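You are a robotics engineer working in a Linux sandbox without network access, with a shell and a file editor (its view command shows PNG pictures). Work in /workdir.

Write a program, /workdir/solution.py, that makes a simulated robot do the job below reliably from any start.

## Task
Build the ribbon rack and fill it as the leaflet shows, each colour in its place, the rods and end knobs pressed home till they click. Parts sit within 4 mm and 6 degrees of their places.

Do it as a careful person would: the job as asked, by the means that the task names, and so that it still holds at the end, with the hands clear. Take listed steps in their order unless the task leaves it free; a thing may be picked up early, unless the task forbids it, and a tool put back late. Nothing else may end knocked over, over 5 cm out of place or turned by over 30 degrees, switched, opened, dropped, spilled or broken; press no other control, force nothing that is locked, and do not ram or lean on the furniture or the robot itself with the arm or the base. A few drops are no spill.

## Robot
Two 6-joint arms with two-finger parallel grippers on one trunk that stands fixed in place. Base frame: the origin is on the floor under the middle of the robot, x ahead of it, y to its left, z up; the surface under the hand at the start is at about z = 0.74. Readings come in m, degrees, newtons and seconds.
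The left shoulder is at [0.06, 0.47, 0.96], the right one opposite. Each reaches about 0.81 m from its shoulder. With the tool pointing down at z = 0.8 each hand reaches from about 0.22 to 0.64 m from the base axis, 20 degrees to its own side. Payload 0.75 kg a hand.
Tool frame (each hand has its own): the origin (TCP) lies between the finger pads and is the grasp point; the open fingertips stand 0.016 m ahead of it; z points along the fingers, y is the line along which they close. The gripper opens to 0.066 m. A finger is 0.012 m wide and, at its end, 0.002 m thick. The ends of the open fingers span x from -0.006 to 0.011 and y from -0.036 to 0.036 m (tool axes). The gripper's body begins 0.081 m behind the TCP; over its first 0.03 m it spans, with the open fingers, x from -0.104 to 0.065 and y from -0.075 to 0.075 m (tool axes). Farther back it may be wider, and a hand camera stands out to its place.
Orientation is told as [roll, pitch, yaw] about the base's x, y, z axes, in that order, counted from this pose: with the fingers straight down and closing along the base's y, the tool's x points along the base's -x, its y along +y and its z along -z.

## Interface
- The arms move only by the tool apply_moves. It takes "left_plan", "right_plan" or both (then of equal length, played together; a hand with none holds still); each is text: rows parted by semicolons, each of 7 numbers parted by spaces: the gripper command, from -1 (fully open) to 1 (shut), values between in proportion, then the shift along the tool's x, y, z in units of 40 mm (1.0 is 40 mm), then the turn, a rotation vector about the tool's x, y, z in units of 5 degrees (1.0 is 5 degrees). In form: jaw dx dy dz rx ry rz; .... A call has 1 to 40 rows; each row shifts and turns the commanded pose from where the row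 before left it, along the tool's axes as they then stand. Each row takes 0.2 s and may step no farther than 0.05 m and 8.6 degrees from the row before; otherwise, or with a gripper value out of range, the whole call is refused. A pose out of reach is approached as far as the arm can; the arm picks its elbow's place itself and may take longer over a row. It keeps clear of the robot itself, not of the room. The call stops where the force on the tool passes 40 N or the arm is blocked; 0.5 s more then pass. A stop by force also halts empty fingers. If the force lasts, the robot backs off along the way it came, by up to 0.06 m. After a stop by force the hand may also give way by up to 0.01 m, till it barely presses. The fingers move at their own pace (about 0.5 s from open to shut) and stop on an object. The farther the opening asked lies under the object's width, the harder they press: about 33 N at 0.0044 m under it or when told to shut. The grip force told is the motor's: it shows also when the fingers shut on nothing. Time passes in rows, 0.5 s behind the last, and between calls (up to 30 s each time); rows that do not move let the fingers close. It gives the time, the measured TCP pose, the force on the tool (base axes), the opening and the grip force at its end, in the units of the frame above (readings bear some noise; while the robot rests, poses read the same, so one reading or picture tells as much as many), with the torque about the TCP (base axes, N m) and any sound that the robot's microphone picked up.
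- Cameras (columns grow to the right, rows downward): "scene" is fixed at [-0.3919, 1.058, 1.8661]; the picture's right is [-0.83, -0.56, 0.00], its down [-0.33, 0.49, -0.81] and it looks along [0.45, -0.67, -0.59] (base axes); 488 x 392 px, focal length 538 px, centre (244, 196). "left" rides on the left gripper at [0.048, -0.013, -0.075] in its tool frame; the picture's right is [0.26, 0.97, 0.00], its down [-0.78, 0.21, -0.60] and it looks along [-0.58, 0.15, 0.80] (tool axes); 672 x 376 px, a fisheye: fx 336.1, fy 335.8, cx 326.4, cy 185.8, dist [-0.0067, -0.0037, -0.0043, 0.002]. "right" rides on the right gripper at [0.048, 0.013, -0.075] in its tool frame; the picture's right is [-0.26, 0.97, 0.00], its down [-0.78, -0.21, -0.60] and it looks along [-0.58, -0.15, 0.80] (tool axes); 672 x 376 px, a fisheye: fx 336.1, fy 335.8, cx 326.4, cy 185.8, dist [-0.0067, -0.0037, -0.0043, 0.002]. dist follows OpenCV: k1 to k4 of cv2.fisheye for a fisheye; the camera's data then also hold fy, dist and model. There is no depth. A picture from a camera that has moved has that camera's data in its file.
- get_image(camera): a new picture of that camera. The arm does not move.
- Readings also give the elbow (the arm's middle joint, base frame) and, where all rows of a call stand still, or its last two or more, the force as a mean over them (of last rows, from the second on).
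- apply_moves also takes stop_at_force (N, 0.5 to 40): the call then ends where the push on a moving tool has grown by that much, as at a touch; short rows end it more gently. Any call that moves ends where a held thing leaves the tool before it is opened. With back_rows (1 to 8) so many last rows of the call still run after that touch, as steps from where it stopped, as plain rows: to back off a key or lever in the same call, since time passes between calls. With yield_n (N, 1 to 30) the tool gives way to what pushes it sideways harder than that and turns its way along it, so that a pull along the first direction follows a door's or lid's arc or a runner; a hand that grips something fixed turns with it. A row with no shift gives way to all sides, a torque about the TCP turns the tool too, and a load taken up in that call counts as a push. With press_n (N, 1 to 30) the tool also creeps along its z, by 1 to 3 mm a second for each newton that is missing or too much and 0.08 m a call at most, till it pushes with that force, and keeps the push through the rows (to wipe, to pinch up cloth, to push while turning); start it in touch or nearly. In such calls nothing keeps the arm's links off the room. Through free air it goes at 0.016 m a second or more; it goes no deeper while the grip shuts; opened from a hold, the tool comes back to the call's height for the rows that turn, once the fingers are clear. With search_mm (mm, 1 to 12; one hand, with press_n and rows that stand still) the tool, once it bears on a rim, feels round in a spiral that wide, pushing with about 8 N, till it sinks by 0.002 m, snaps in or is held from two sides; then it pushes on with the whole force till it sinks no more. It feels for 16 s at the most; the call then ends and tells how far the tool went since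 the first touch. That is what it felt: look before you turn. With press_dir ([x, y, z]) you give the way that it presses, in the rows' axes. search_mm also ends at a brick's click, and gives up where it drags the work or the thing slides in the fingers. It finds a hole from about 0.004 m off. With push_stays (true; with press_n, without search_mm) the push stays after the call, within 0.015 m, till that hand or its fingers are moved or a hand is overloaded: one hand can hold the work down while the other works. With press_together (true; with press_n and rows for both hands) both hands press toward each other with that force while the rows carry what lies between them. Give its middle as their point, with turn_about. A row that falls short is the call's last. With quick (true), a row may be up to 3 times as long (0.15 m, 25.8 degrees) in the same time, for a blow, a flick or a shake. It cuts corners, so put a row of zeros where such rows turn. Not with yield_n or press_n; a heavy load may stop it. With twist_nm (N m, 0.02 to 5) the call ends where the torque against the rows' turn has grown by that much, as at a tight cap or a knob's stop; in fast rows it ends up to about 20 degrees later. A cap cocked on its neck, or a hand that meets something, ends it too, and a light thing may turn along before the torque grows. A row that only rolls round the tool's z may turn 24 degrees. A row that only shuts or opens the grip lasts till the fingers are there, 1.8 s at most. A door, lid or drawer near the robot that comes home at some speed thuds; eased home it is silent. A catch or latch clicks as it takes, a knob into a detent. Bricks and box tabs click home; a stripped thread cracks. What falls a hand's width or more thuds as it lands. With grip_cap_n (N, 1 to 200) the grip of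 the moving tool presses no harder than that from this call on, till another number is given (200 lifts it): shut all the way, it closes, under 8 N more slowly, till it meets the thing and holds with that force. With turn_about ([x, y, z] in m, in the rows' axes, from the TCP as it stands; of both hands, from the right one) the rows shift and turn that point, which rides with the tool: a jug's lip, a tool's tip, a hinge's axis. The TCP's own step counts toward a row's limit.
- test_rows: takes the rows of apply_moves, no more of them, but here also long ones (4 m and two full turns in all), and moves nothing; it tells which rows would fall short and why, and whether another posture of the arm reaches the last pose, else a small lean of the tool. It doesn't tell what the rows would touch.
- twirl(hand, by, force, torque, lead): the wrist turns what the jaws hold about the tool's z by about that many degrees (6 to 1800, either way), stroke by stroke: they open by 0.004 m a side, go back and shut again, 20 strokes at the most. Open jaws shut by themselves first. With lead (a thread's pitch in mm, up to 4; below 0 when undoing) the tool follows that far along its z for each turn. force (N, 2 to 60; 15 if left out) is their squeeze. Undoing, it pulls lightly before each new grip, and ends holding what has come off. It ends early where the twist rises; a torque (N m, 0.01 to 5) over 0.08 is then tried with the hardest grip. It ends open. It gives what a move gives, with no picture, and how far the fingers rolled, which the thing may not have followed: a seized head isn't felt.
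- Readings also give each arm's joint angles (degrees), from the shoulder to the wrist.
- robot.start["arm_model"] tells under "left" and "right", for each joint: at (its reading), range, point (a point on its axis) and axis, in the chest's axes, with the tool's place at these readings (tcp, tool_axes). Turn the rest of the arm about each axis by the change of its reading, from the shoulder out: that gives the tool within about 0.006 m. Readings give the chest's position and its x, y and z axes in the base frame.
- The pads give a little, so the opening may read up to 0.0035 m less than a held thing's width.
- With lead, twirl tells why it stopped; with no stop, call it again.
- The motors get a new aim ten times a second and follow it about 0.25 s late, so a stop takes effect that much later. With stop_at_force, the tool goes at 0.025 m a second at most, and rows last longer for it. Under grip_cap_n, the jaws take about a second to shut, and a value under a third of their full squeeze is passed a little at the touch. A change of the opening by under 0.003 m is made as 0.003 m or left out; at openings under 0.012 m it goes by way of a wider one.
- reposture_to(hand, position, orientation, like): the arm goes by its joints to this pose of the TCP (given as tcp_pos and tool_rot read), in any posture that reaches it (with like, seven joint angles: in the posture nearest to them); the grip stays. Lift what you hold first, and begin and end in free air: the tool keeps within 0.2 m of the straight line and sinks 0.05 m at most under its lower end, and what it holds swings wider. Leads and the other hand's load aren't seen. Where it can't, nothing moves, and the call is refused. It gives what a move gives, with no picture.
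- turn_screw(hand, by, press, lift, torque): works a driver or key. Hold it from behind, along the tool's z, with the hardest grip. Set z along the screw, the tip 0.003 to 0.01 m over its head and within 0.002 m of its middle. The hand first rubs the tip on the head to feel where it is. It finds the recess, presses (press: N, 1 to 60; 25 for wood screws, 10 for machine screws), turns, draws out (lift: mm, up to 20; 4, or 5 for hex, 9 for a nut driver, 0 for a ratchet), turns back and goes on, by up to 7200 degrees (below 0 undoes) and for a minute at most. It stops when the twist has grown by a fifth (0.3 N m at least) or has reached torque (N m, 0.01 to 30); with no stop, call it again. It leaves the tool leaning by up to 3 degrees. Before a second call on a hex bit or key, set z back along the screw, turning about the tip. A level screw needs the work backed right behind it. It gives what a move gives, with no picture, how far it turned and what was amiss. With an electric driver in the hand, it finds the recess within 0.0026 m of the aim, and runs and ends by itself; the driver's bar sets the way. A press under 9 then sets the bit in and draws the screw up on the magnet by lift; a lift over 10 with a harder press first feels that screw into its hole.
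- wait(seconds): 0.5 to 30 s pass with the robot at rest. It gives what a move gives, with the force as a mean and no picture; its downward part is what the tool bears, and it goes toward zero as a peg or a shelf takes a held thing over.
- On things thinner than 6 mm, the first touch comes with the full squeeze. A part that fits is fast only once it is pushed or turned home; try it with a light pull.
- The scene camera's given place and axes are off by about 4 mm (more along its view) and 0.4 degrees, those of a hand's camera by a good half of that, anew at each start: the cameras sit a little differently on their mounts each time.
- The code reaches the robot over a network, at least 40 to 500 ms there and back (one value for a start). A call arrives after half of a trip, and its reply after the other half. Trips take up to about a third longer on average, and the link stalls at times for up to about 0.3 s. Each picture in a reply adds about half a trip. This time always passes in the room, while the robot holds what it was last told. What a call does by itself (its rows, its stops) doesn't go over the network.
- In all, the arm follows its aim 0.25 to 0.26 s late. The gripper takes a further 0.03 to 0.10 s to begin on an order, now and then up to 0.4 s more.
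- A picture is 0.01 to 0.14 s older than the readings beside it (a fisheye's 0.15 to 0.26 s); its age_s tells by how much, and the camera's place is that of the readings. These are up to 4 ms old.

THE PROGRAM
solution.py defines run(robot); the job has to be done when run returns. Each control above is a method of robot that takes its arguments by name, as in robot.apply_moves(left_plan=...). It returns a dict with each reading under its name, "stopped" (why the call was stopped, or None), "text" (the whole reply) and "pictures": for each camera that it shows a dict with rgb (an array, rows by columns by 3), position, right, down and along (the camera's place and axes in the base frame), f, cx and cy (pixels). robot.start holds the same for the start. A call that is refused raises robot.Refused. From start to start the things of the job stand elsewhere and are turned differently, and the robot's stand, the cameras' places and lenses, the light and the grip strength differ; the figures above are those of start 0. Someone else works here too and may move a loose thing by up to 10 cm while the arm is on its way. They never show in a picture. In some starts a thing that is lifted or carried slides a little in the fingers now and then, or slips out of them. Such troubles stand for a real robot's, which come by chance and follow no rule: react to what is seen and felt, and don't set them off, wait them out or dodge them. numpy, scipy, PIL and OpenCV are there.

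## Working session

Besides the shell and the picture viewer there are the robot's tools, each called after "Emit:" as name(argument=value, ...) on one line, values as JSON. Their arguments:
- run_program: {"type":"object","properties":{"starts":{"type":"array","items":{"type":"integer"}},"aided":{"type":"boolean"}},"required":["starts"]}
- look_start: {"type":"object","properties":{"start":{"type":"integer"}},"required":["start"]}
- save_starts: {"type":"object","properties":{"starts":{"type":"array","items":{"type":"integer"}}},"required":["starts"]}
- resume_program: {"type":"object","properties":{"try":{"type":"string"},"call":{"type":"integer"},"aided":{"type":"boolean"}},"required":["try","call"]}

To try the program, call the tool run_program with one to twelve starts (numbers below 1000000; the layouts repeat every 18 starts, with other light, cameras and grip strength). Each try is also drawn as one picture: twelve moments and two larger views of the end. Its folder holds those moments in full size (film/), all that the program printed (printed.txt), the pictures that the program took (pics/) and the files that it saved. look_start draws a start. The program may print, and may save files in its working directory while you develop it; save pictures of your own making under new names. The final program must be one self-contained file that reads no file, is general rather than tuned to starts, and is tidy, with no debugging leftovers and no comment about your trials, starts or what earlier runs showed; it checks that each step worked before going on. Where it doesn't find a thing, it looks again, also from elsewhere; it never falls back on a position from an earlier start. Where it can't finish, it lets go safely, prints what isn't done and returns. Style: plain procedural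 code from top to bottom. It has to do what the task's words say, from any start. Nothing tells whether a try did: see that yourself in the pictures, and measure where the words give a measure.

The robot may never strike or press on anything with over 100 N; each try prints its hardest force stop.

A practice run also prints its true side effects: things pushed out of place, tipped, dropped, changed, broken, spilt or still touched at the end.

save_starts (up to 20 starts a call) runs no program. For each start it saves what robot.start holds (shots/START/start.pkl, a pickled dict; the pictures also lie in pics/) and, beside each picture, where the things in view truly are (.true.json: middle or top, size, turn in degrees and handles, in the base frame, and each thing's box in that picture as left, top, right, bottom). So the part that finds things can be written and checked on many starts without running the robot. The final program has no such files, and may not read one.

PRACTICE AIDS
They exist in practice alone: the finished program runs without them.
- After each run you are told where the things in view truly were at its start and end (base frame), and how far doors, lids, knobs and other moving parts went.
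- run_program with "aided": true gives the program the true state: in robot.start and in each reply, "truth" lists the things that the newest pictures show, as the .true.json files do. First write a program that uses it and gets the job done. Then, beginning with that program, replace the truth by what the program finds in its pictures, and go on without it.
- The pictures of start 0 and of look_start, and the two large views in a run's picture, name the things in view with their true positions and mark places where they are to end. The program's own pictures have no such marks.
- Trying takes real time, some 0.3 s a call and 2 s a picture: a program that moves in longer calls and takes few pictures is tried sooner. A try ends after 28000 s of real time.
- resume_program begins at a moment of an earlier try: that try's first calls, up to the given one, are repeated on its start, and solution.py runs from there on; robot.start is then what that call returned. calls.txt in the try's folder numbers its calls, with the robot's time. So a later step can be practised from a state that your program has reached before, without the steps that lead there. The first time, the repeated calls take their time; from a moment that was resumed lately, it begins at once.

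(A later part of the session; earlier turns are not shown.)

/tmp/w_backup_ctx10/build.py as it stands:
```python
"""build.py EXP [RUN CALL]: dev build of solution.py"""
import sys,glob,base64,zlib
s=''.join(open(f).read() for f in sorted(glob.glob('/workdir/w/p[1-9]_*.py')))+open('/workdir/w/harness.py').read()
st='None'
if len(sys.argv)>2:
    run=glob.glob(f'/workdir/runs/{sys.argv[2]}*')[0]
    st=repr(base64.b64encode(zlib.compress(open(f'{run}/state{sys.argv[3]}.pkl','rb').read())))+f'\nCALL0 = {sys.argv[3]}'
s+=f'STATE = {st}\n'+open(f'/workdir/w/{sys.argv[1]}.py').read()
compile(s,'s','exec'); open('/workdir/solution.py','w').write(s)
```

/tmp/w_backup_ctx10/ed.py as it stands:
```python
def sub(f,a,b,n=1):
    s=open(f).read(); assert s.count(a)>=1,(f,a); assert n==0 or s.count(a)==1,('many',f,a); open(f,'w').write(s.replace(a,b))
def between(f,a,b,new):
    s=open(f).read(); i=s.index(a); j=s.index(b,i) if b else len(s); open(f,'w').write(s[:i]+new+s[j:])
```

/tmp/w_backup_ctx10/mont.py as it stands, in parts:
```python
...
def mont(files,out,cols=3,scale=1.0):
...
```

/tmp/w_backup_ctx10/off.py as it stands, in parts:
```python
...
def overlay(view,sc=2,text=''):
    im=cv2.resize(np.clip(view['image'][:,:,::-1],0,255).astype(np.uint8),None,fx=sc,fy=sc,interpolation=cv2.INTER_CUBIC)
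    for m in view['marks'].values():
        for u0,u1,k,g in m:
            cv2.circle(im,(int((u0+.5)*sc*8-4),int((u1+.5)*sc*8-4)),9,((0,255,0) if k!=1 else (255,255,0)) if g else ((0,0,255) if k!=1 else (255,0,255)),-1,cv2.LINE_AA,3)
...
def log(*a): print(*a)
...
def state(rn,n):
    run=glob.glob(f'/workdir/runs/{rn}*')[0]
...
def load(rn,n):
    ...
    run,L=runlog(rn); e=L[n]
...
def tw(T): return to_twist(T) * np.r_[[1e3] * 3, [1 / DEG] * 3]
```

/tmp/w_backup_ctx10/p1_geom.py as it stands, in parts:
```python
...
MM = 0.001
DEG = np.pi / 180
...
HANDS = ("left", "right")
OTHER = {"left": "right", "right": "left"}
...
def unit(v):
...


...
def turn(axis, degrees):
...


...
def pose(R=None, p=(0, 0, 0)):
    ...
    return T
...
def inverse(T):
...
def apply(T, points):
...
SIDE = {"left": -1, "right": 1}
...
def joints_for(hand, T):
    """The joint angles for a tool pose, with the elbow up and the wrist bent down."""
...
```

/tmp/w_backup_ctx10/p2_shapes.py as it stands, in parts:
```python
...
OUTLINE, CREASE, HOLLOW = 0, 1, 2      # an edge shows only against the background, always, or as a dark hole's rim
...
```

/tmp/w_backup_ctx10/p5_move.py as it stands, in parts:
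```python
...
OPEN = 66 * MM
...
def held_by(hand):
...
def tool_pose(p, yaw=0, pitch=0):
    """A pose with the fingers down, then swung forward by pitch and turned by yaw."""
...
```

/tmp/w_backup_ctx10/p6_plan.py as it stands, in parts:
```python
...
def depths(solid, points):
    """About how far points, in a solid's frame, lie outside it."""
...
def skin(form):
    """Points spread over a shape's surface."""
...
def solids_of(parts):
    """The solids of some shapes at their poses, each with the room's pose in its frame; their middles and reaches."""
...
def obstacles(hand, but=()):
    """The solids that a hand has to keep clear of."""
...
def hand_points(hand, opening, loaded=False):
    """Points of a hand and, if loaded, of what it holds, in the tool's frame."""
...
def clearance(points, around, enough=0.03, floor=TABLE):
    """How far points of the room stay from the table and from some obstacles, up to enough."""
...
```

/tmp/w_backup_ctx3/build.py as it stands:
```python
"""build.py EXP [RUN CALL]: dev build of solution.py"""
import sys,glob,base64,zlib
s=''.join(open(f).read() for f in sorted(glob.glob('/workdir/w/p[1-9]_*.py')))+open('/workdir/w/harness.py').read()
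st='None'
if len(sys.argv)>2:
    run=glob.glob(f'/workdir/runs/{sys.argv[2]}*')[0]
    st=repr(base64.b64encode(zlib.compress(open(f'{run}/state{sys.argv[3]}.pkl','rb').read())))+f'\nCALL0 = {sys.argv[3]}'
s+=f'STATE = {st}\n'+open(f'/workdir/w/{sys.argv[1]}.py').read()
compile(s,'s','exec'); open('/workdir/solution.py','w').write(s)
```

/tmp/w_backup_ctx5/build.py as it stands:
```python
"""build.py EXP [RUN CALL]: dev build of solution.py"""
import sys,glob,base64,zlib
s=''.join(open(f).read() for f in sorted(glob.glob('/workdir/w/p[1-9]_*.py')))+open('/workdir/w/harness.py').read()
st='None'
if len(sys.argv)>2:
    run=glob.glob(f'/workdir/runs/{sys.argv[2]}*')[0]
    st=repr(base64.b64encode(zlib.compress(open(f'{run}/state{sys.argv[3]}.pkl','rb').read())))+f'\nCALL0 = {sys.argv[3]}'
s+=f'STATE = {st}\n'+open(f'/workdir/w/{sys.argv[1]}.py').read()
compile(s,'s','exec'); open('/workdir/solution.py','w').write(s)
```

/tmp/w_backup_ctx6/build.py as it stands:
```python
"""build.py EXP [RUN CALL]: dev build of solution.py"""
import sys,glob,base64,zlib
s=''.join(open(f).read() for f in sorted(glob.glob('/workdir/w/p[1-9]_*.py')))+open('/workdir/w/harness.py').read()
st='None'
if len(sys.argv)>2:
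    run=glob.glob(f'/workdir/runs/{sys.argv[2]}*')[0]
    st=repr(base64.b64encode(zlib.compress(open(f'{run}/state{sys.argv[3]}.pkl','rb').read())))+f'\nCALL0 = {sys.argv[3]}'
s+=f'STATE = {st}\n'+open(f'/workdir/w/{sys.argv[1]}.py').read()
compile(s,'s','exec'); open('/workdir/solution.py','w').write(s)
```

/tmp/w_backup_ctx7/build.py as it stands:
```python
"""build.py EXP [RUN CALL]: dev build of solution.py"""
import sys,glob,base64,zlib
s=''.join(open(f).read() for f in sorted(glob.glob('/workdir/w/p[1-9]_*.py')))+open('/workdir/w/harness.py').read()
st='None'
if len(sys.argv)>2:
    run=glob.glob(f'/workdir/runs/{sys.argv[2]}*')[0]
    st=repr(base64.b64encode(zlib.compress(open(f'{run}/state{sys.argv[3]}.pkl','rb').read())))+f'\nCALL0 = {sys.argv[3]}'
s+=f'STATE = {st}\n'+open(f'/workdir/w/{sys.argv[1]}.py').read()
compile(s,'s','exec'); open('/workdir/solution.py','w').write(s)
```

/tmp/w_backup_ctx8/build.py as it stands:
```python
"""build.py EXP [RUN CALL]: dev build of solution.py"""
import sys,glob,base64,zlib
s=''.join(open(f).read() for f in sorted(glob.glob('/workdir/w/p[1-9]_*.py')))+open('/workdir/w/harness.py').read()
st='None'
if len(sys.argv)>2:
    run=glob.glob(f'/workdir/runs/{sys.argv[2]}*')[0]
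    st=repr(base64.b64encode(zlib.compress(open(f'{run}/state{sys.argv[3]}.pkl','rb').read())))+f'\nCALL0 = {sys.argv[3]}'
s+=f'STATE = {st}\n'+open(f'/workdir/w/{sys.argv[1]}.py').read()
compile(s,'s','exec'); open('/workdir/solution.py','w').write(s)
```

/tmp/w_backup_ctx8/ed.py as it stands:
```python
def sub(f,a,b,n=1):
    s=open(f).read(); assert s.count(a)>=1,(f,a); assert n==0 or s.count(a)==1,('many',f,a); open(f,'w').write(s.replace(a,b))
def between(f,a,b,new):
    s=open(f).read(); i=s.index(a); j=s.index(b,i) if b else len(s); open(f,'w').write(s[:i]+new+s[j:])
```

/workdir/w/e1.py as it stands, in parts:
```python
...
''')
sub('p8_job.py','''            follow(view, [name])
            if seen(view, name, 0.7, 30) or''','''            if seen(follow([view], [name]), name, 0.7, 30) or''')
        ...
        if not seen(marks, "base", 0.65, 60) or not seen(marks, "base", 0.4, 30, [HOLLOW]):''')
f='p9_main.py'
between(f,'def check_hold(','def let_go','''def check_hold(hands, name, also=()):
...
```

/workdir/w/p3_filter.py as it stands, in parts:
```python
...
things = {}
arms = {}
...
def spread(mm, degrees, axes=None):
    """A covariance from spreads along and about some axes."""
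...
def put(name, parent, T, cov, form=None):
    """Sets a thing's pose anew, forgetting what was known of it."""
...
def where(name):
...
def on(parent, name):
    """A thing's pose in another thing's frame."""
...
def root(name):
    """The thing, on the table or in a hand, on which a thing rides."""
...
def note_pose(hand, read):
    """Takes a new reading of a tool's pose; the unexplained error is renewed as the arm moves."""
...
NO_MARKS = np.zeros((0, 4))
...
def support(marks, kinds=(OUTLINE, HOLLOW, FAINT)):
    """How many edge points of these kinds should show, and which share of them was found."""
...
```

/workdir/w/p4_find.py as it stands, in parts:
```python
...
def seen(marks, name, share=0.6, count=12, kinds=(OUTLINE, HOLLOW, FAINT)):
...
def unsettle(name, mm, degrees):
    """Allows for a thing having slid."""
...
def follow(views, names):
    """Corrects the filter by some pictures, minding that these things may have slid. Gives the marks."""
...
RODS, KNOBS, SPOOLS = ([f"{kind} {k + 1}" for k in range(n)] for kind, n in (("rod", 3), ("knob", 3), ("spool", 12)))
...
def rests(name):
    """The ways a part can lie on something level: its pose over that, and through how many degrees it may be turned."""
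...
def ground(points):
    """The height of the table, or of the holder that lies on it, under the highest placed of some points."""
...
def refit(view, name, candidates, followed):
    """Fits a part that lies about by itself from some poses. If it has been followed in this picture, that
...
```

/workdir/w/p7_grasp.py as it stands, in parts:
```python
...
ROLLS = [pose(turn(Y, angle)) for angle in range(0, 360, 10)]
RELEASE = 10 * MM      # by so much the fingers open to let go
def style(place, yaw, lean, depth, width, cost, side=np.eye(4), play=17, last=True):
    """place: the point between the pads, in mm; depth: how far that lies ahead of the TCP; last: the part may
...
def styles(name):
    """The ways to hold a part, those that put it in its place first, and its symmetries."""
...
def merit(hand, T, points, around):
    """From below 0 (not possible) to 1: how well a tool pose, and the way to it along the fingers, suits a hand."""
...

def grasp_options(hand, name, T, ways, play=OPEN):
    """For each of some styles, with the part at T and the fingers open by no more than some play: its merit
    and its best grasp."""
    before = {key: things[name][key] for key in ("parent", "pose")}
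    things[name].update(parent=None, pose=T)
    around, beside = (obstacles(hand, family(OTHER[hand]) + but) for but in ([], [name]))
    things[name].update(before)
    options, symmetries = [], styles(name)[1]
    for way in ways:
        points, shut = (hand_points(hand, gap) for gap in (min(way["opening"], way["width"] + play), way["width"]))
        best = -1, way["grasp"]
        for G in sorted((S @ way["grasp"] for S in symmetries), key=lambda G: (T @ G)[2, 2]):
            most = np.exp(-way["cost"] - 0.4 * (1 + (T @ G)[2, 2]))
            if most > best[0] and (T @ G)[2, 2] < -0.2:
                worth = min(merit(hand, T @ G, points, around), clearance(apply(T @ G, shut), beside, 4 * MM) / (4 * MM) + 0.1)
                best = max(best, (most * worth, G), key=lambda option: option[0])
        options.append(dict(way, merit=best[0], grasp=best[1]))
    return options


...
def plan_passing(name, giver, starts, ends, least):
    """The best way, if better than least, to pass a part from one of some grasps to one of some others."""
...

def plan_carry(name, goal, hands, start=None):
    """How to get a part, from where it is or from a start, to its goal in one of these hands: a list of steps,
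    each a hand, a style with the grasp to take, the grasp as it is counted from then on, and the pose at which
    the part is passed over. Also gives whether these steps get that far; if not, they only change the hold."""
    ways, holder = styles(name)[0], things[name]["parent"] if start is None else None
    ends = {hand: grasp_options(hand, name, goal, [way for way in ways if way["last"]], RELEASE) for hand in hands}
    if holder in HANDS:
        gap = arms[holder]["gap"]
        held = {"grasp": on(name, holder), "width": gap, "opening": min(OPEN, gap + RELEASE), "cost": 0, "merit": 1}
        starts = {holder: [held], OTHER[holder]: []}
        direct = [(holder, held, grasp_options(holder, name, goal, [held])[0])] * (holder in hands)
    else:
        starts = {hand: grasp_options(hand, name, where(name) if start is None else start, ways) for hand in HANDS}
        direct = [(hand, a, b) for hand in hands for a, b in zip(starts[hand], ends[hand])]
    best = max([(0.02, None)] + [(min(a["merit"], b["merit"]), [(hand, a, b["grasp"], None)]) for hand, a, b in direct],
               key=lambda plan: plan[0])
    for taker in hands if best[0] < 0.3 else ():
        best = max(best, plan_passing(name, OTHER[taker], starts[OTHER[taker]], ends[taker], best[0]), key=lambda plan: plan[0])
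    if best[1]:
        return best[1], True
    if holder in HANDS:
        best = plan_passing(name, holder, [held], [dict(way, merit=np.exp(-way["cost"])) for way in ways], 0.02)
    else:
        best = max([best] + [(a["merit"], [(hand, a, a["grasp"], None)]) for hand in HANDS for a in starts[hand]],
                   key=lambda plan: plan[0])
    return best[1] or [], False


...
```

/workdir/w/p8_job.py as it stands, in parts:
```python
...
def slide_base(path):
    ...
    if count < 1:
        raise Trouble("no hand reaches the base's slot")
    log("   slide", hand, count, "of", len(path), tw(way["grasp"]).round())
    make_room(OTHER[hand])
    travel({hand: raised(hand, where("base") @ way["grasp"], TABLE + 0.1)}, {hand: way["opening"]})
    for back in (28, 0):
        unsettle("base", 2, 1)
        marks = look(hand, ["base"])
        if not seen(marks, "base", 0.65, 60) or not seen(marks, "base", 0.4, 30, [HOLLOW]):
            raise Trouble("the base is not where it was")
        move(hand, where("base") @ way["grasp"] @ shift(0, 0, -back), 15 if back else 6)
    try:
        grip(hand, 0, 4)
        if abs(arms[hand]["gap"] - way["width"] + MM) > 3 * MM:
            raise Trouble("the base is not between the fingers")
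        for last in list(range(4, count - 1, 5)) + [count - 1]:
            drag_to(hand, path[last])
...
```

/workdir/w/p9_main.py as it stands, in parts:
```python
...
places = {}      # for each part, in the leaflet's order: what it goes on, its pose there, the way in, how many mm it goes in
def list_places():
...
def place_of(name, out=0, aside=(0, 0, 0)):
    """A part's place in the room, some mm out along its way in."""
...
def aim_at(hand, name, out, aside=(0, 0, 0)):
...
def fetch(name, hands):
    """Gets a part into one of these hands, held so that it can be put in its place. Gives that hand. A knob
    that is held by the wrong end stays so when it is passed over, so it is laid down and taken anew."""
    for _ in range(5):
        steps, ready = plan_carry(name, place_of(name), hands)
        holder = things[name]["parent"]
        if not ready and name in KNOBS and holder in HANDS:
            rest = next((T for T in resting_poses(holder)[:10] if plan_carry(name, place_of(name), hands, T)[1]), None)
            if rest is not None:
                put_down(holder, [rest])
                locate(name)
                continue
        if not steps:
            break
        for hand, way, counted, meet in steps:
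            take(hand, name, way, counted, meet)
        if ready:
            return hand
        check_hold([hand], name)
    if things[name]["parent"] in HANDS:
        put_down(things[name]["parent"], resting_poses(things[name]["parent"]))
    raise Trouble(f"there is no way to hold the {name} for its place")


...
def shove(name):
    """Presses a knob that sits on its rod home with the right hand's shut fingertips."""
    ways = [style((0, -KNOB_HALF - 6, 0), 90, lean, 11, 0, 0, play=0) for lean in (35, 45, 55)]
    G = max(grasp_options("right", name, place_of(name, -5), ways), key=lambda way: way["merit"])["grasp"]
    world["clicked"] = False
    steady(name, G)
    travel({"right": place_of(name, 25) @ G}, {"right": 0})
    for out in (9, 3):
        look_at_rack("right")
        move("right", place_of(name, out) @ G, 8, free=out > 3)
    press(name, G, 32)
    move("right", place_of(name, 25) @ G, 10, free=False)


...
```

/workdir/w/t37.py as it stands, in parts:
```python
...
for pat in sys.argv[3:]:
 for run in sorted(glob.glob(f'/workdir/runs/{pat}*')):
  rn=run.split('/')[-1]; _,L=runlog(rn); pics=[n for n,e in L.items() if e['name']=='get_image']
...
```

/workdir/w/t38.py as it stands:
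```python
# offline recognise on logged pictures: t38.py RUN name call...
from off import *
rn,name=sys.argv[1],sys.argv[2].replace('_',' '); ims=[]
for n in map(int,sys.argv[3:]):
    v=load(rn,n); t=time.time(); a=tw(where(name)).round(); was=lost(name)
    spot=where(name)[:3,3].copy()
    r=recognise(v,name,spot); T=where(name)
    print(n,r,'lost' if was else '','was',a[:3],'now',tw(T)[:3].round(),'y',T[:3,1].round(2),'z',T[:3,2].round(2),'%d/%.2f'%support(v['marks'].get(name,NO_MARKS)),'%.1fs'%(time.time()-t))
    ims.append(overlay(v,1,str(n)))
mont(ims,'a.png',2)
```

```bash
cd /workdir/w; cat > t40.py <<'EOF'
# offline close_in look
from off import *
rn,name=sys.argv[1],sys.argv[2].replace('_',' '); ims=[]
for n in map(int,sys.argv[3:]):
    v=load(rn,n); t=time.time(); hand=v['hand']; P=where(name); giver=[OTHER[hand]]*(held_by(OTHER[hand])==name); H=on(name,OTHER[hand])
    for g in giver: unsettle(g,1.5,0.5)
    found=seen(follow([v],giver+[name]),name,0.75 if giver else 0.6,8)
    if name in KNOBS and things[name]['parent'] is None: found=refit(v,name,[where(name)@pose(turn(X,180))],found)
    print(n,found,giver,'moved',tw(inverse(P)@where(name)).round(1),'hold',tw(inverse(on(name,OTHER[hand]))@H).round(1) if giver else '','%d/%.2f'%support(v['marks'].get(name,NO_MARKS)),'%.1fs'%(time.time()-t))
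    ims.append(overlay(v,1,str(n)))
mont(ims,'a.png',2)
EOF
python3 t40.py 028_start267 knob_2 498 500; python3 t38.py 028_start267 knob_2 492 494 496; python3 t38.py 028_start261 rod_2 157 159; python3 t40.py 028_start261 rod_1 83;  python3 t40.py 028_start261 rod_2 139 141; python3 t32.py 028_start25 | cut -c1-400 | head -4
```

```text
498 True [] moved [  -0.5   -1.     0.  -179.8   -7.7   -0.3] hold  42/0.98 0.7s
500 True [] moved [  0.   -0.8  -0.4 179.7   3.8  -0. ] hold  42/0.83 0.8s
492 False  was [417. 140. 759.] now [416. 141. 759.] y [-0.19  0.98 -0.  ] z [-0.  0.  1.] 25/0.56 1.3s
494 True lost was [416. 141. 759.] now [412. 170. 759.] y [ 0.08 -0.99  0.06] z [-0.    0.06  1.  ] 24/1.00 0.9s
496 True  was [412. 171. 759.] now [411. 171. 759.] y [ 0.08 -1.    0.04] z [-0.    0.04  1.  ] 36/0.78 1.1s
157 False lost was [392.   7. 994.] now [392.   7. 994.] y [ 0.71  0.67 -0.2 ] z [ 0.7  -0.65  0.3 ] 61/0.60 0.8s
159 True  was [531.  42. 751.] now [531.  41. 750.] y [ 1.   -0.04  0.08] z [-0.08  0.    1.  ] 32/0.84 0.4s
83 True ['left'] moved [-11.1  -1.4   2.   -0.1   0.1  -0. ] hold [-0.2 -0.  -0.1  0.  -0.1  0. ] 51/0.94 0.3s
139 True ['left'] moved [-7.6 -2.   0.6  0.8 -0.5  0.1] hold [-0.1 -0.  -0.1  0.   0.6 -0. ] 49/0.98 0.2s
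141 True ['left'] moved [-7.5 -8.5  0.7  1.3 -1.9  4.8] hold [-6.4  0.4  0.5 -1.1  1.1 -4.4] 70/0.82 1.1s
028_start252 77:rod1:60/0.90 79:rod1:86/0.95 121:rod2:62/0.98 123:rod2:86/0.93 165:rod3:67/0.99 167:rod3:70/0.94 416:knob1:32/0.91 418:knob1:33/0.97 477:knob2:49/0.96 479:knob2:50/0.94 488:knob2:31/0.97 490:knob2:32/0.88 569:knob2:47/0.87 571:knob2:53/0.83 580:knob2:32/0.91 582:knob2:33/0.91
028_start254 101:rod1:55/0.96 103:rod1:82/0.95 145:rod2:59/0.93 147:rod2:85/0.93 192:rod3:60/0.92 194:rod3:76/0.94 443:knob1:33/0.97 445:knob1:34/1.00 485:knob2:32/0.94 487:knob2:32/0.94 528:knob3:31/0.97 530:knob3:33/0.97 589:bar:84/0.96 591:bar:90/0.97
028_start255 117:rod1:54/0.94 119:rod1:77/0.97 161:rod2:57/0.95 163:rod2:80/0.91 206:rod3:63/1.00 208:rod3:80/0.93 457:knob1:32/0.94 459:knob1:33/1.00 501:knob2:31/0.97 503:knob2:33/1.00 544:knob3:31/1.00 546:knob3:32/0.94 588:bar:81/0.97 590:bar:91/0.97
028_start257 106:rod1:72/1.00 108:rod1:99/0.98 149:rod2:56/0.96 151:rod2:81/0.94 192:rod3:67/0.93 194:rod3:80/0.94 442:knob1:32/0.97 444:knob1:33/1.00 485:knob2:32/0.97 487:knob2:33/1.00 529:knob3:32/0.94 531:knob3:33/0.94 572:bar:81/0.96 574:bar:102/0.98
```

```bash
cd /workdir/w; cat > t41.py <<'EOF'
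# ideal fetch of moved knobs
from off import *
rn,call,seed,N=sys.argv[1],int(sys.argv[2]),int(sys.argv[3]),int(sys.argv[4]); rng=np.random.default_rng(seed)
out=[]
def lean(G): return int(round(np.arcsin(G[1,2])/DEG))
def take(hand,name,way,counted,meet):
    out.append(f"{hand[0]}{lean(way['grasp']):+d}({way['merit']:.2f})"); put(name,hand,inverse(counted),spread(1,1)); arms[hand]['gap']=0.0245; arms[OTHER[hand]]['gap']=0.04
def put_down(hand,poses):
    name=held_by(hand); out.append('put'+(str(tw(poses[0])[:3].round())+str(poses[0][:3,1].round(1)) if poses else ' none'))
    if poses: put(name,None,poses[0],spread(1,1))
check_hold=lambda *a:None; locate=lambda *a:None
for k in range(N):
    state(rn,call); name=next(n for n in KNOBS if root(n)=='mat'); H=where(name)
    for h in HANDS: note_pose(h,tool_pose([0.3, -0.36 * SIDE[h], 1.03], 20 * SIDE[h], 10))
    while True:
        rest=rests(name)[k%3][0]; p=np.r_[H[:2,3]+rng.uniform(-.08,.08,2),0]; p[2]=ground(p[None]); T=pose(turn(Z,rng.uniform(0,360)),p)@rest
        if clearance(apply(T,skin(things[name]['shape']))+Z*2*MM,obstacles(name),0.01,0)>0.5*MM: break
    put(name,None,T,spread(1,1)); out.clear(); t=time.time()
    try: r=fetch(name,['right'])
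    except Trouble as e: r=str(e)
    print(name,tw(T)[:3].round(),T[:3,1].round(1),*out,r,'%.0fs'%(time.time()-t),flush=True)
EOF
grep "==" ../runs/028_start252*/log.txt | tail -4; grep "==" ../runs/028_start254*/log.txt | tail -6; (python3 t41.py 028_start252 464 0 9 &  python3 t41.py 028_start254 $(grep "== done spool" ../runs/028_start254*/log.txt | tail -1 | awk '{print $NF}') 1 9 > o2.txt; wait); cat o2.txt
```

```text
== done spool 12 call 405
== held knob 1 call 422
== done knob 1 call 464
== end call 611
== done knob 2 call 517
== held knob 3 call 534
== done knob 3 call 578
== held bar call 595
== done bar call 616
== end call 623
step left knob 2 merit 0.68 G [  5.  12.  -6.  19. -78.  99.] q [30. 43. 87. 36. 53. 72.]
step left knob 1 merit 0.74 G [  3.  12.  -8.  35. -63.  90.] q [ 40.  29. 118. -29.  54. -34.]Traceback (most recent call last):
  File "/workdir/w/t41.py", line 19, in <module>
    try: r=fetch(name,['right'])
           ~~~~~^^^^^^^^^^^^^^^^
  File "core", line 2099, in fetch
  File "core", line 2054, in take
  File "core", line 1477, in travel
  File "core", line 1332, in drive
KeyError: 'robot'
Traceback (most recent call last):
  File "/workdir/w/t41.py", line 19, in <module>
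    try: r=fetch(name,['right'])
           ~~~~~^^^^^^^^^^^^^^^^
  File "core", line 2099, in fetch
  File "core", line 2054, in take
  File "core", line 1477, in travel
  File "core", line 1332, in drive
KeyError: 'robot'
```

```bash
cd /workdir/w; sed -i "s/^from off import \*/exec(open('off.py').read())/" t41.py; (python3 t41.py 028_start252 464 0 9 &  python3 t41.py 028_start254 $(grep "== done spool" ../runs/028_start254*/log.txt | tail -1 | awk '{print $NF}') 1 9 > o2.txt; wait); cat o2.txt
```

```text
knob 2 [429. 138. 755.] [-0.  0.  1.] l-62(0.68) r+35(0.78) right 4s
knob 2 [464. 100. 755.] [ 0. -0. -1.] l+72(0.68) l+72(1.00) r-35(0.85) put[ 440. -614.  753.][0. 1. 0.] r+20(0.80) right 26s
knob 2 [375. 162. 759.] [-0.2  1.   0. ] there is no way to hold the knob 2 for its place 3s
knob 2 [437. 157. 755.] [-0.  0.  1.] l-62(0.58) r+35(0.78) right 4s
knob 2 [443. 179. 755.] [-0. -0. -1.] l+72(0.66) l+72(1.00) r-20(0.82) put[ 480. -614.  753.][0. 1. 0.] r+20(0.76) right 26s
knob 2 [422. 149. 759.] [-0.6 -0.8  0. ] l-20(0.73) r+62(0.61) right 5s
knob 2 [470. 131. 755.] [ 0. -0.  1.] l-62(0.67) r+35(0.78) right 3s
knob 2 [455. 131. 755.] [-0.  0. -1.] l+72(0.70) l+72(1.00) r-20(0.82) put[ 480. -614.  753.][0. 1. 0.] r+20(0.76) right 27s
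knob 2 [420. 142. 759.] [ 0.9 -0.5  0. ] there is no way to hold the knob 2 for its place 3s
knob 1 [347. 336. 755.] [ 0. -0.  1.] l-62(0.74) r+35(0.75) right 3s
knob 1 [396. 342. 755.] [-0. -0. -1.] l+72(0.75) r+0(0.07) right 3s
knob 1 [388. 293. 759.] [0.1 1.  0. ] l+0(0.24) r+62(0.33) right 3s
knob 1 [497. 332. 755.] [ 0. -0.  1.] l-72(0.75) r+35(0.75) right 2s
knob 1 [387. 241. 755.] [ 0.  0. -1.] l+72(0.75) r+0(0.07) right 3s
knob 1 [467. 314. 759.] [0.5 0.9 0. ] l-35(0.73) r+50(0.66) right 4s
knob 1 [367. 347. 755.] [ 0. -0.  1.] l-62(0.74) r+35(0.75) right 3s
knob 1 [387. 217. 755.] [ 0. -0. -1.] l+72(0.73) l+72(1.00) r+0(0.07) right 4s
knob 1 [382. 339. 759.] [-1.   0.2  0. ] l-10(0.32) r+62(0.33) right 3s
```

```bash
cd /workdir/w; cat > t42.py <<'EOF'
from off import *
state('028_start252',464); name='knob 2'
print('bar',tw(where('bar')).round(), 'mat',tw(where('mat')).round(), 'knob3', tw(where('knob 3')).round())
ways=styles(name)[0]; faces=[style((0,0,z),yaw,0,d,17.8,0.15,last=False,play=14) for yaw in (0,180) for z,d in ((3,12),(0,11))]
ends=grasp_options('right',name,place_of(name),[w for w in ways if w['last']],RELEASE); print([round(float(w['merit']),2) for w in ends])
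for f in faces:
    t=time.time(); b=plan_passing(name,'left',[dict(f,merit=1)],ends,0.02); print(round(b[0],2), b[1] and tw(b[1][1][1]['grasp']).round(), b[1] and round(b[1][1][1]['merit'],2),time.time()-t)
for p,y in (((375,162,759),(-.2,1,0)),((420,142,759),(.9,-.5,0))):
    y=unit(y); T=pose(np.column_stack([np.cross(y,Z),y,Z]),np.array(p)*MM); print(tw(inverse(where('mat'))@T).round())
    print([round(float(w['merit']),2) for w in grasp_options('left',name,T,ways+faces)])
EOF
python3 t42.py
```

```text
bar [336. 162. 780.  -1.   0. 138.] mat [458. 303. 740.  -0.   0.  -3.] knob3 [405. 119. 760.  -0.   0.  -3.]
[-0.18, 0.84, 0.8, 0.71, 0.78, 0.71, 0.68, 0.7, 0.61, 0.43]
0.43 [ -7.  -1.  -4. -59.  31. -70.] 0.84 0.22344422340393066
0.39 [ 11.  -3.  -6.  33. -62. -90.] 0.8 0.21161603927612305
0.42 [  7.  -1.  -4.  33. -62. -90.] 0.84 0.22304058074951172
0.39 [ 11.  -3.  -6.  33. -62. -90.] 0.8 0.2270505428314209
[ -77. -145.   19.    0.   -0.   14.]
[-0.14, -0.22, -0.11, -0.14, -0.14, -1.0, -1.0, -1.0, -1.0, -1.0, -0.27, -0.51, -0.4, -0.58, -0.46, -0.72, -0.59, -0.27, -0.36, -0.4, -0.54, -1.0, 0.01, -0.16, 0.22, 0.04]
[ -31. -163.   19.    0.   -0. -117.]
[-0.46, -0.4, -0.39, -0.44, -0.2, -0.72, -0.69, -0.71, -0.83, -1.0, -0.45, -0.46, -0.21, -0.75, -0.7, -0.69, -0.65, -0.43, -0.26, -0.06, -0.62, -1.0, 0.71, 0.72, 0.71, 0.72]
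```

```bash
cd /workdir/w; python3 - <<'EOF'
from ed import *
between('p7_grasp.py','        both = [(-1, 0, 11)','    if name in RODS:','''        both = [(-1, 20, 8), (-1, 20, 12), (-1, 35, 8), (-1, 35, 13), (-1, 50, 10), (-1, 50, 14)]
        return ([style((0, y, 0), yaw, lean, depth, 25.6, abs(lean - 35) / 300, last=yaw > 0)
                 for yaw, more in ((90, [(-3, 50, 12), (-2, 62, 13), (-2, 72, 12)]),
                                   (-90, [(-1, 0, 11), (4, 0, 13), (3, 10, 12), (3, 20, 12), (2, 62, 13), (2, 72, 12)]))
                 for y, lean, depth in both + more]
                + [style((0, 0, z), yaw, 0, 11, 17.8, 0.3, play=14, last=False) for yaw in (0, 180) for z in (0, 3)]), ROLLS
''')
EOF
sed -i 's/int(round(np.arcsin(G\[1,2\])\/DEG))/int(round(np.arcsin(G[1,2])\/DEG)) if abs(G[1,1])<.5 else 999/' t41.py
(python3 t41.py 028_start252 464 0 15 &  python3 t41.py 028_start254 $(grep "== done spool" ../runs/028_start254*/log.txt | tail -1 | awk '{print $NF}') 1 15 > o2.txt; wait); cat o2.txt
```

```text
knob 2 [429. 138. 755.] [-0.  0.  1.] l-62(0.68) r+35(0.78) right 4s
knob 2 [464. 100. 755.] [ 0. -0. -1.] l+72(0.68) l+72(1.00) r+999(0.65) put[ 480. -614.  753.][-0.7  0.7  0. ] r+20(0.44) right 26s
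knob 2 [375. 162. 759.] [-0.2  1.   0. ] l+999(0.20) r+62(0.61) right 4s
knob 2 [437. 157. 755.] [-0.  0.  1.] l-62(0.58) r+35(0.78) right 4s
knob 2 [443. 179. 755.] [-0. -0. -1.] l+72(0.66) l+72(1.00) r+999(0.65) put[ 480. -614.  753.][-0.7  0.7  0. ] r+20(0.44) right 27s
knob 2 [422. 149. 759.] [-0.6 -0.8  0. ] l-20(0.73) r+62(0.61) right 5s
knob 2 [470. 131. 755.] [ 0. -0.  1.] l-62(0.67) r+35(0.78) right 4s
knob 2 [455. 131. 755.] [-0.  0. -1.] l+72(0.70) l+72(1.00) r+999(0.65) put[ 480. -614.  753.][-0.7  0.7  0. ] r+20(0.44) right 28s
knob 2 [420. 142. 759.] [ 0.9 -0.5  0. ] l+999(0.62) r+20(0.80) right 4s
knob 2 [476. 113. 755.] [ 0. -0.  1.] l-62(0.67) r+35(0.78) right 4s
knob 2 [476. 249. 755.] [-0.  0. -1.] l+72(0.75) l+72(1.00) r+999(0.65) put[ 480. -614.  753.][-0.7  0.7  0. ] r+20(0.44) right 26s
knob 2 [465. 251. 759.] [0.3 1.  0. ] l-20(0.80) r+62(0.61) right 4s
knob 2 [456. 242. 755.] [-0. -0.  1.] l-62(0.74) r+35(0.78) right 3s
knob 2 [469. 131. 755.] [-0.  0. -1.] l+72(0.69) l+72(1.00) r+999(0.65) put[ 480. -614.  753.][-0.7  0.7  0. ] r+20(0.44) right 28s
knob 2 [481. 154. 759.] [ 0.3 -0.9  0. ] l+999(0.58) r+62(0.61) right 4s
knob 1 [347. 336. 755.] [ 0. -0.  1.] l-62(0.74) r+35(0.75) right 3s
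knob 1 [396. 342. 755.] [-0. -0. -1.] l+72(0.75) l+72(1.00) r-35(0.85) put[ 450. -557.  753.][0. 1. 0.] r+35(0.77) right 24s
knob 1 [388. 293. 759.] [0.1 1.  0. ] l+999(0.64) r+20(0.73) right 3s
knob 1 [497. 332. 755.] [ 0. -0.  1.] l-72(0.75) r+35(0.75) right 2s
knob 1 [387. 241. 755.] [ 0.  0. -1.] l+72(0.75) l+72(1.00) r-35(0.85) put[ 450. -557.  753.][0. 1. 0.] r+35(0.77) right 26s
knob 1 [467. 314. 759.] [0.5 0.9 0. ] l+999(0.65) r+20(0.73) right 4s
knob 1 [367. 347. 755.] [ 0. -0.  1.] l-62(0.74) r+35(0.75) right 3s
knob 1 [387. 217. 755.] [ 0. -0. -1.] l+72(0.73) l+72(1.00) r-20(0.82) put[ 450. -517.  753.][0. 1. 0.] r+35(0.79) right 28s
knob 1 [382. 339. 759.] [-1.   0.2  0. ] l+999(0.63) r+20(0.73) right 4s
knob 1 [476. 226. 755.] [0. 0. 1.] l-62(0.74) r+35(0.75) right 3s
knob 1 [454. 244. 755.] [-0. -0. -1.] l+72(0.68) l+72(1.00) r-20(0.82) put[ 450. -517.  753.][0. 1. 0.] r+35(0.79) right 27s
knob 1 [459. 320. 759.] [-0.4 -0.9  0. ] l+999(0.65) r+20(0.73) right 4s
knob 1 [482. 317. 755.] [0. 0. 1.] l-72(0.75) r+35(0.75) right 3s
knob 1 [455. 236. 755.] [-0. -0. -1.] l+72(0.64) l+72(1.00) r-35(0.85) put[ 450. -557.  753.][0. 1. 0.] r+35(0.77) right 26s
knob 1 [410. 322. 759.] [-0.3 -1.   0. ] l+999(0.62) r+20(0.73) right 4s
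```

```bash
cd /workdir/w; L=$(ls -d ../runs/028_start255*)/log.txt; sed -n '/== surveyed/,/== based/p' $L | cut -c1-170 | sed -E 's/ (s[0-9]+|rod[0-9]|knob[0-9]):[0-9.\/]+//g' | grep -v " t[0-9]* n" | head -40; cat $(ls -d ../runs/028_start255*)/printed.txt | head
```

```text
== surveyed call 26
   slide left 16 of 16 [ 18.  97.   0.   0. 180.   0.]
  #28 l see base:156/0.72 bar:31/0.87
  #31 r see mat:23/0.91 tray:56/0.96 base:150/0.98 up:14/1.00 s12
  #33 r see tray:60/1.00 base:187/0.91 bar:44/0.90
   slide left 16 of 16 [ 18.  97.   0.   0. 180.   0.]
  #36 l see base:149/0.68 bar:30/0.92
  #39 r see mat:23/0.96 tray:56/0.93 base:146/1.00 up:11/1.00 s12
  #41 r see tray:61/1.00 base:186/0.92 bar:43/0.88
   slide left 16 of 16 [ 18.  97.   0.   0. 180.   0.]
  #44 l see base:153/0.71 bar:30/0.89
  #47 r see mat:23/0.96 tray:56/0.96 base:147/0.99 up:12/1.00 s12
  #49 r see tray:61/1.00 base:187/0.94 bar:45/0.89
   slide left 16 of 16 [ 18.  97.   0.   0. 180.   0.]
  #52 l see base:154/0.70 bar:31/0.90
  #55 r see mat:23/0.96 tray:56/0.96 base:147/0.99 up:12/1.00 s12
  #57 r see tray:61/1.00 base:186/0.91 bar:45/0.87
   slide left 16 of 16 [ 18.  97.   0.   0. 180.   0.]
  #60 l see base:154/0.81 bar:30/0.86
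  #62 l see base:167/0.95 bar:7/0.68
  #66 l see try base 5 [427. -65. 768.   1.  -0.  54.] f-1:49/0.76 base:159/0.94
   drag [  19.9   96.    -2.2  -19.2 -178.1    0.3] short [-14.8   3.4   0.2  -0.4   0.5 -11.4] base [426.9 -64.9 767.9   0.6  -0.3  53.9] T [-0.1, 0.12, 0.56] gap 28.8
  #68 l see try base 5 [426. -60. 768.  -0.  -0.  33.] base:170/0.86 bar:29/0.95
   drag [  21.5   96.3   -1.3  -40.8 -173.5    0.3] short [-20.2  10.3   0.3   0.2   0.4 -14.3] base [426.3 -59.8 767.9  -0.1  -0.5  33. ] T [-0.29, -0.33, 0.99] gap 36.0
  #70 l see try base 5 [417. -54. 768.  -1.   0.   8.] base:222/0.81
   drag [  19.6   97.     0.8  -59.  -167.9   -0.6] short [-24.4   8.    0.1   0.8  -0.1 -12.8] base [417.3 -54.1 768.   -0.8   0.1   7.5] T [-0.26, -0.1, 1.35] gap 45.6
  #72 l see try base 5 [396. -48. 768.  -1.   0.  -8.] base:217/0.80
   drag [  18.1   96.8    0.9  -61.2 -166.7   -2.4] short [-6.3  0.7 -0.2  1.  -0.1 -1.9] base [395.8 -48.4 768.2  -1.    0.2  -8.1] T [-0.03, -0.04, 1.33] gap 47.4
   release [ 19.1  97.7   2.1   4.3 179.6   0.4] gap 26.0
  #76 l see base:155/0.94 bar:4/0.25
== based call 76
base: the base is not where it was
base: the base is not where it was
base: the base is not where it was
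base: the base is not where it was
The rack is built and filled.
calls 622 real 1504
```

```bash
cd /workdir/w; L=$(ls -d ../runs/028_start269*)/log.txt; grep -B22 -m1 "TROUBLE spool 6" $L | cut -c1-190 | sed -E 's/ (rod[0-9]|knob[0-9]|mat|tray):[0-9.\/]+//g'; L=$(ls -d ../runs/028_start266*)/log.txt; grep -E "TROUBLE|step .* bar|STOP" $L | cut -c1-150
```

```text
  #225 r see s1:64/0.84 s2:60/0.88 s3:12/0.92 s4:35/0.83 s5:23/1.00 s6:105/0.93 s7:54/0.87 s8:31/0.90 s10:76/0.91 s11:5/0.80
  #226 r t358 n2 at [ 411. -478.  802.] err [-0.1 -0.  -0.3 -0.1  0.1 -0.1] F [1.0, 0.3, 2.2] gap 65.7 g 0.1
  #227 r see s1:51/0.94 s2:67/0.85 s3:13/0.69 s4:31/0.77 s5:29/1.00 s6:128/0.91 s7:61/0.85 s8:27/1.00 s10:80/0.89
  #228 r t361 n3 at [ 410. -488.  780.] err [-0.6 -0.3 -0.7 -0.1 -0.2  0.1] F [1.0, 0.7, 1.2] gap 65.7 g 0.0
  #229 r t362 n0 at [ 410. -488.  780.] err  F [-0.2, 0.1, 4.7] gap 54.2 g 32.9
  #230 r t364 n4 at [ 411. -486.  819.] err [ 0.8  2.  -0.6  0.4  0.1  0.4] F [0.1, -0.1, -3.8] gap 54.2 g 33.4
== held spool 6 call 230
  #231   right hand out of reach, approached as far as the arm can: row 28 (row 28: the arm would meet the robot's body; short by 0.016 m and 0.0 degrees)
  #231 r t371 n28 at [ 299. -215.  832.] err [-1.5  0.9 15.8  0.1  0.   0.1] F [1.6, 0.6, 1.7] gap 54.2 g 33.3
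  #232 r see f-1:60/0.83 base:66/1.00 bar:21/0.95 up:75/0.91 s6:102/0.86
  #233   right hand out of reach, approached as far as the arm can: row 1 (row 1: the arm would meet the robot's body; short by 0.011 m and 0.0 degrees)
  #233 r t372 n4 at [ 298. -214.  833.] err [ -6.9 -23.9  18.5   0.4   0.6   1. ] F [0.4, 1.6, 2.3] gap 54.2 g 33.2
  #234 r see f-1:60/0.82 base:63/1.00 bar:21/1.00 up:74/0.92 s6:102/0.90
  #235   right hand out of reach, approached as far as the arm can: row 1 (row 1: the arm would meet the robot's body; short by 0.011 m and 0.0 degrees)
  #235 r t374 n4 at [ 297. -214.  832.] err [ -7.3 -24.1  18.3   0.    0.7   1. ] F [0.8, 0.2, 0.9] gap 54.2 g 33.2
  #236 r see f-1:60/0.80 base:63/1.00 bar:21/1.00 up:74/0.89 s6:102/0.88
  #237   right hand out of reach, approached as far as the arm can: row 1 (row 1: the arm would meet the robot's body; short by 0.011 m and 0.0 degrees)
  #237 r t375 n4 at [ 297. -214.  832.] err [ -7.2 -24.4  18.3  -0.1   0.7   1. ] F [0.7, -0.8, 2.4] gap 54.2 g 32.7
  #238 r see f-1:60/0.83 base:64/0.98 bar:21/1.00 up:74/0.95 s6:102/0.85
  #239   right hand out of reach, approached as far as the arm can: row 1 (row 1: the arm would meet the robot's body; short by 0.011 m and 0.0 degrees)
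  #239 r t376 n4 at [ 297. -214.  832.] err [ -7.5 -24.7  18.1  -0.1   0.7   1.1] F [1.0, 0.5, 1.7] gap 54.2 g 32.8
  #240 r see base:65/0.98 bar:21/1.00 up:74/0.92 s6:102/0.87
TROUBLE spool 6 the spool 6 does not line up with its place
step left bar merit 0.87 G [  -0.  -62.    6. -110. -110.  -30.] q [ 13.  24. 119.  32.  50.  50.]
TROUBLE bar the bar is not where it was
step left bar merit 0.56 G [-14. -27.   0. -78.  54. -54.] q [ 50.  30. 111. -26.  47. 123.]
step right bar merit 0.64 G [  0.  55.   8. 121. 121. -13.] q [  45.   26.   70.   17.   58. -111.]
```

```bash
cd /workdir/w; L=$(ls -d ../runs/028_start269*)/log.txt; grep -E "step .* spool 6|== .* spool 6|spool 6" $L | cut -c1-170; grep -c "robot's body" ../runs/02[678]*/log.txt | grep -v ":0"; cat > t43.py <<'EOF'
from off import *
for rn,n in (('028_start269',232),('028_start269',240)):
    v=load(rn,n); h='right'; list_places(); name=held_by(h)
    around=solids_of([(things['slab']['shape'],np.eye(4))]); P=hand_points(h,arms[h]['gap'])
    for T in (where(h),arms[h]['read'],arms[h]['aim'],aim_at(h,name,0),aim_at(h,name,places[name][3]+35)):
        Q=apply(T,P); d=depths(around[0][0][0],Q); print(tw(T)[:3].round(),T[:3,2].round(2),T[:3,0].round(2),'slab %.1f'%(d.min()*1e3),(P[d.argmin()]*1e3).round(),(Q[d.argmin()]*1e3).round(), joints_for(h,T).round())
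print(tw(where('base')).round())
EOF
python3 t43.py; python3 sh.py 028_start255 2 1 28 60
```

```text
step right spool 6 merit 0.87 G [ -0.  -0.   6. 115. 115. -22.] q [  9.  25. 118. -31.  46. 126.]
== held spool 6 call 230
TROUBLE spool 6 the spool 6 does not line up with its place
step right spool 6 merit 1 G [  -3.   -0.    4. -103.   89.  -16.] q [ 26. -24. 120.  -2.  74.   6.]
== held spool 6 call 246
   lined up spool 6 [0. 0. 0.] [ 0.4  2.4  1.3  0.6  0.3 -0.1] hold [  1.7  -0.1   5.  106.6 -95.7   6.8]
   entered spool 6 8 9.3 [  0.5 -82.4   1.3   0.1  -0.1  -0.1]
   seated spool 6 [ 1.1  1.   0.  -0.   0.2  0.3]
   placed spool 6 99/0.89 [ 0.   0.1 -1.7  0.3 -0.  -0.3] base [ 372.7 -134.8  768.1    0.    -0.1   -7.9]
== done spool 6 call 257
   inspect {'upright': array([180., 169.]), 'rod 1': array([0., 0.]), 'rod 2': array([0., 0.]), 'rod 3': array([0., 0.]), 'spool 6': array([29., 27.]), 'spool 11': array(
../runs/028_start269/log.txt:5
[ 299. -214.  831.] [ 0.64  0.29 -0.71] [ 0.12 -0.95 -0.28] slab 8.4 [ 30.  75. -91.] [ 187. -262.  839.] [  61.    9.  147. -118.   28.   83.]
[ 280. -179.  831.] [ 0.62  0.34 -0.71] [ 0.24 -0.94 -0.25] slab 0.8 [ 30.  75. -81.] [ 181. -237.  832.] [  66.   11.  144. -116.   28.   77.]
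[ 282. -176.  839.] [ 0.62  0.36 -0.7 ] [ 0.24 -0.93 -0.27] slab 6.2 [ 30.  75. -81.] [ 183. -233.  837.] [  66.   10.  144. -116.   28.   77.]
[319. -81. 815.] [ 0.64  0.29 -0.71] [ 0.11 -0.95 -0.28] slab 11.0 [  30.   75. -118.] [ 190. -136.  842.] [ 68.  26. 119. -91.  29.  59.]
[ 301. -216.  816.] [ 0.64  0.29 -0.71] [ 0.11 -0.95 -0.28] slab 1.9 [ 14.  75. -91.] [ 187. -248.  828.] [  60.   13.  147. -125.   30.   90.]
[ 297. -214.  832.] [ 0.63  0.3  -0.71] [ 0.13 -0.95 -0.29] slab 7.3 [ 30.  75. -81.] [ 192. -260.  833.] [  60.    8.  148. -121.   27.   84.]
[ 279. -181.  830.] [ 0.61  0.34 -0.71] [ 0.24 -0.94 -0.24] slab 0.1 [ 30.  75. -81.] [ 180. -238.  831.] [  66.   11.  144. -116.   28.   77.]
[ 281. -177.  837.] [ 0.62  0.36 -0.7 ] [ 0.24 -0.93 -0.26] slab 5.1 [ 30.  75. -81.] [ 182. -235.  836.] [  66.   10.  144. -116.   28.   77.]
[320. -82. 814.] [ 0.64  0.3  -0.71] [ 0.11 -0.95 -0.29] slab 9.7 [  30.   75. -118.] [ 190. -137.  841.] [ 68.  26. 120. -93.  29.  62.]
[ 301. -217.  814.] [ 0.64  0.3  -0.71] [ 0.11 -0.95 -0.29] slab 1.9 [ 14.  75. -91.] [ 187. -249.  826.] [  60.   13.  148. -128.   31.   93.]
[ 373. -137.  768.    0.   -0.   -8.]
```

View /workdir/w/a.png

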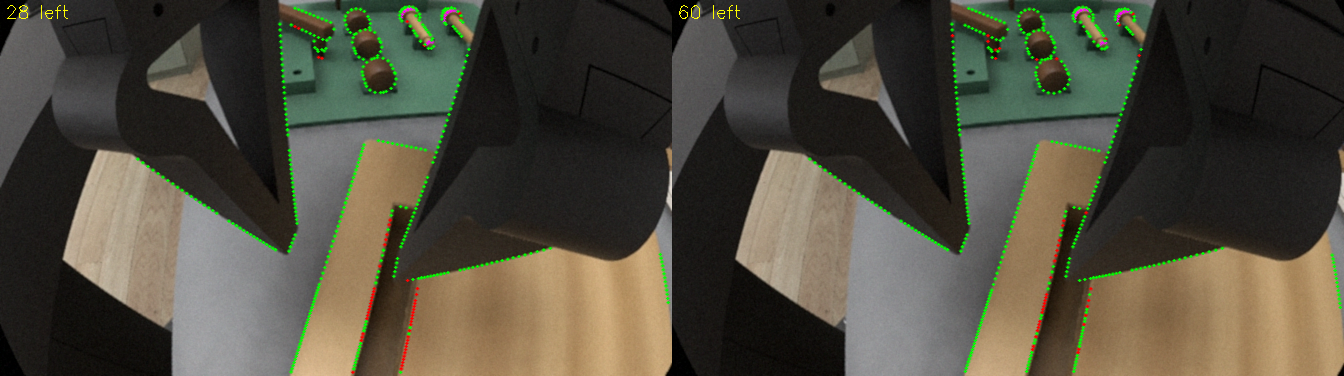

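```bash
cd /workdir/w; python3 - <<'EOF'
from ed import *
sub('p8_job.py','''        if not seen(marks, "base", 0.65, 60) or not seen(marks, "base", 0.4, 30, [HOLLOW]):''','''        if not seen(marks, "base", 0.7, 30, [OUTLINE]) or not seen(marks, "base", 0.15, 30, [HOLLOW]):''')
sub('p7_grasp.py','''def grasp_options(hand, name, T, ways, play=OPEN):
    """For each of some styles, with the part at T and the fingers open by no more than some play: its merit
    and its best grasp."""
    before =''','''def grasp_options(hand, name, poses, ways, play=OPEN):
    """For each of some styles, with the part at the first of some poses and the fingers open by no more than
    some play: its merit and its best grasp. The part passes through the other poses."""
    T, before =''')
sub('p7_grasp.py','''    T, before = {key:''','''    T, before = poses[0], {key:''')
sub('p7_grasp.py','''                best = max(best, (most * worth, G), key=lambda option: option[0])
        options''','''                if most * worth > best[0]:
                    worth = min([worth] + [2 * merit(hand, P @ G, shut, beside) for P in poses[1:]])
                    best = max(best, (most * worth, G), key=lambda option: option[0])
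        options''')
sub('p7_grasp.py','''def plan_carry(name, goal, hands, start=None):
    """How to get a part, from where it is or from a start, to its goal in one of these hands: a list of steps,
    each a hand, a style with the grasp to take, the grasp as it is counted from then on, and the pose at which
    the part is passed over. Also gives whether these steps get that far; if not, they only change the hold."""''','''def plan_carry(name, goals, hands, start=None):
    """How to get a part, from where it is or from a start, to its goals in one of these hands: a list of steps,
    each a hand, a style with the grasp to take, the grasp as it is counted from then on, and the pose at which
    the part is passed over. Also gives whether these steps get that far; if not, they only change the hold."""''')
sub('p7_grasp.py','grasp_options(hand, name, goal, [way','grasp_options(hand, name, goals, [way')
sub('p7_grasp.py','grasp_options(holder, name, goal, [held])','grasp_options(holder, name, goals, [held])')
sub('p7_grasp.py','grasp_options(hand, name, where(name) if start is None else start, ways)','grasp_options(hand, name, [where(name) if start is None else start], ways)')
sub('p9_main.py','grasp_options("right", name, place_of(name, -5), ways)','grasp_options("right", name, [place_of(name, -5)], ways)')
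sub('p9_main.py','''    for _ in range(5):
        steps, ready = plan_carry(name, place_of(name), hands)''','''    goals = [place_of(name), place_of(name, places[name][3] + 35)]
    for _ in range(5):
        steps, ready = plan_carry(name, goals, hands)''')
sub('p9_main.py','plan_carry(name, place_of(name), hands, T)','plan_carry(name, goals, hands, T)')
EOF
cat > t44.py <<'EOF'
# plans with and without the way-in check
from off import *
import re
for pat in sys.argv[1:]:
  for run in sorted(glob.glob(f'/workdir/runs/{pat}*')):
    rn=run.split('/')[-1]; marks=re.findall(r'== (based|done .*) call (\d+)',open(run+'/log.txt').read()); out=[]
    for tag,n in marks:
        state(rn,int(n)); name=next((p for p in places if root(p)!='base'),None)
        if name is None or (name in SPOOLS and list(places).index(name) not in (4,8,9,13,15)): continue
        r=[]
        for goals in ([place_of(name)],[place_of(name),place_of(name,places[name][3]+35)]):
            hands=HANDS if name=='upright' else ['right']
            r.append(max(w['merit'] for h in hands for w in grasp_options(h,name,goals,[w for w in styles(name)[0] if w['last']],RELEASE)))
        out.append(f"{name[0]}{r[0]:.2f}"+(f">{r[1]:.2f}" if r[1]<r[0]-0.01 else ''))
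    print(rn[-3:],*out,flush=True)
EOF
(python3 t44.py 028_start25 028_start260 & python3 t44.py 028_start26[2-9] > o2.txt; wait); cat o2.txt
```

```text
252 u0.45 r0.58 r0.65 r0.64 s0.57>0.55 s0.24 s0.46 s0.79 s0.31 k0.81 k0.84
254 u0.46 r0.57 r0.65 r0.65 s0.67>0.58 s0.42 s0.49 s0.79 s0.56 k0.80 k0.84 k0.84 b0.50
255 u0.47 r0.58 r0.66 r0.65 s0.67>0.58 s0.22 s0.49 s0.80 s0.35 k0.76 k0.80 k0.80 b0.56
257 u0.48 r0.55 r0.64 r0.66 s0.66>0.54 s0.39 s0.54 s0.84 s0.59 k0.80 k0.84 k0.84 b0.42
258 u0.46 r0.58 r0.65 r0.63 s0.63>0.58 s0.28 s0.47 s0.79 s0.38 k0.82 k0.82 k0.79 b0.46
260 u0.43 r0.56 r0.66 r0.63 s0.67>0.54 s0.32 s0.47 s0.72 s0.52 k0.80 k0.80 k0.83 b0.49
262 u0.44 r0.57 r0.62 r0.61 s0.70>0.60 s0.49 s0.52 s0.61 s0.31 k0.82
264 u0.46 r0.57 r0.65 r0.66 s0.53 s0.42 s0.46 s0.78 s0.23 k0.79 k0.80 k0.77 b0.41
266 u0.48 r0.53 r0.60 r0.54 s0.50 s0.30 s0.49 s0.52 s0.30 k0.84 k0.70 k0.74 b0.59
267 u0.48 r0.60 r0.68 r0.75 s0.34>0.33 s0.52 s0.33 s0.86 s0.53 k0.82 k0.79
269 u0.47 r0.58 r0.67 r0.75 s0.42>0.39 s0.45 s0.33>0.31 s0.90 s0.44 k0.80 k0.79 k0.84 b0.39
```

```bash
cd /workdir/w; python3 build.py full && rm -rf /tmp/w_backup_ctx11 && cp -r /workdir/w /tmp/w_backup_ctx11
```

```text
(no output)
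```

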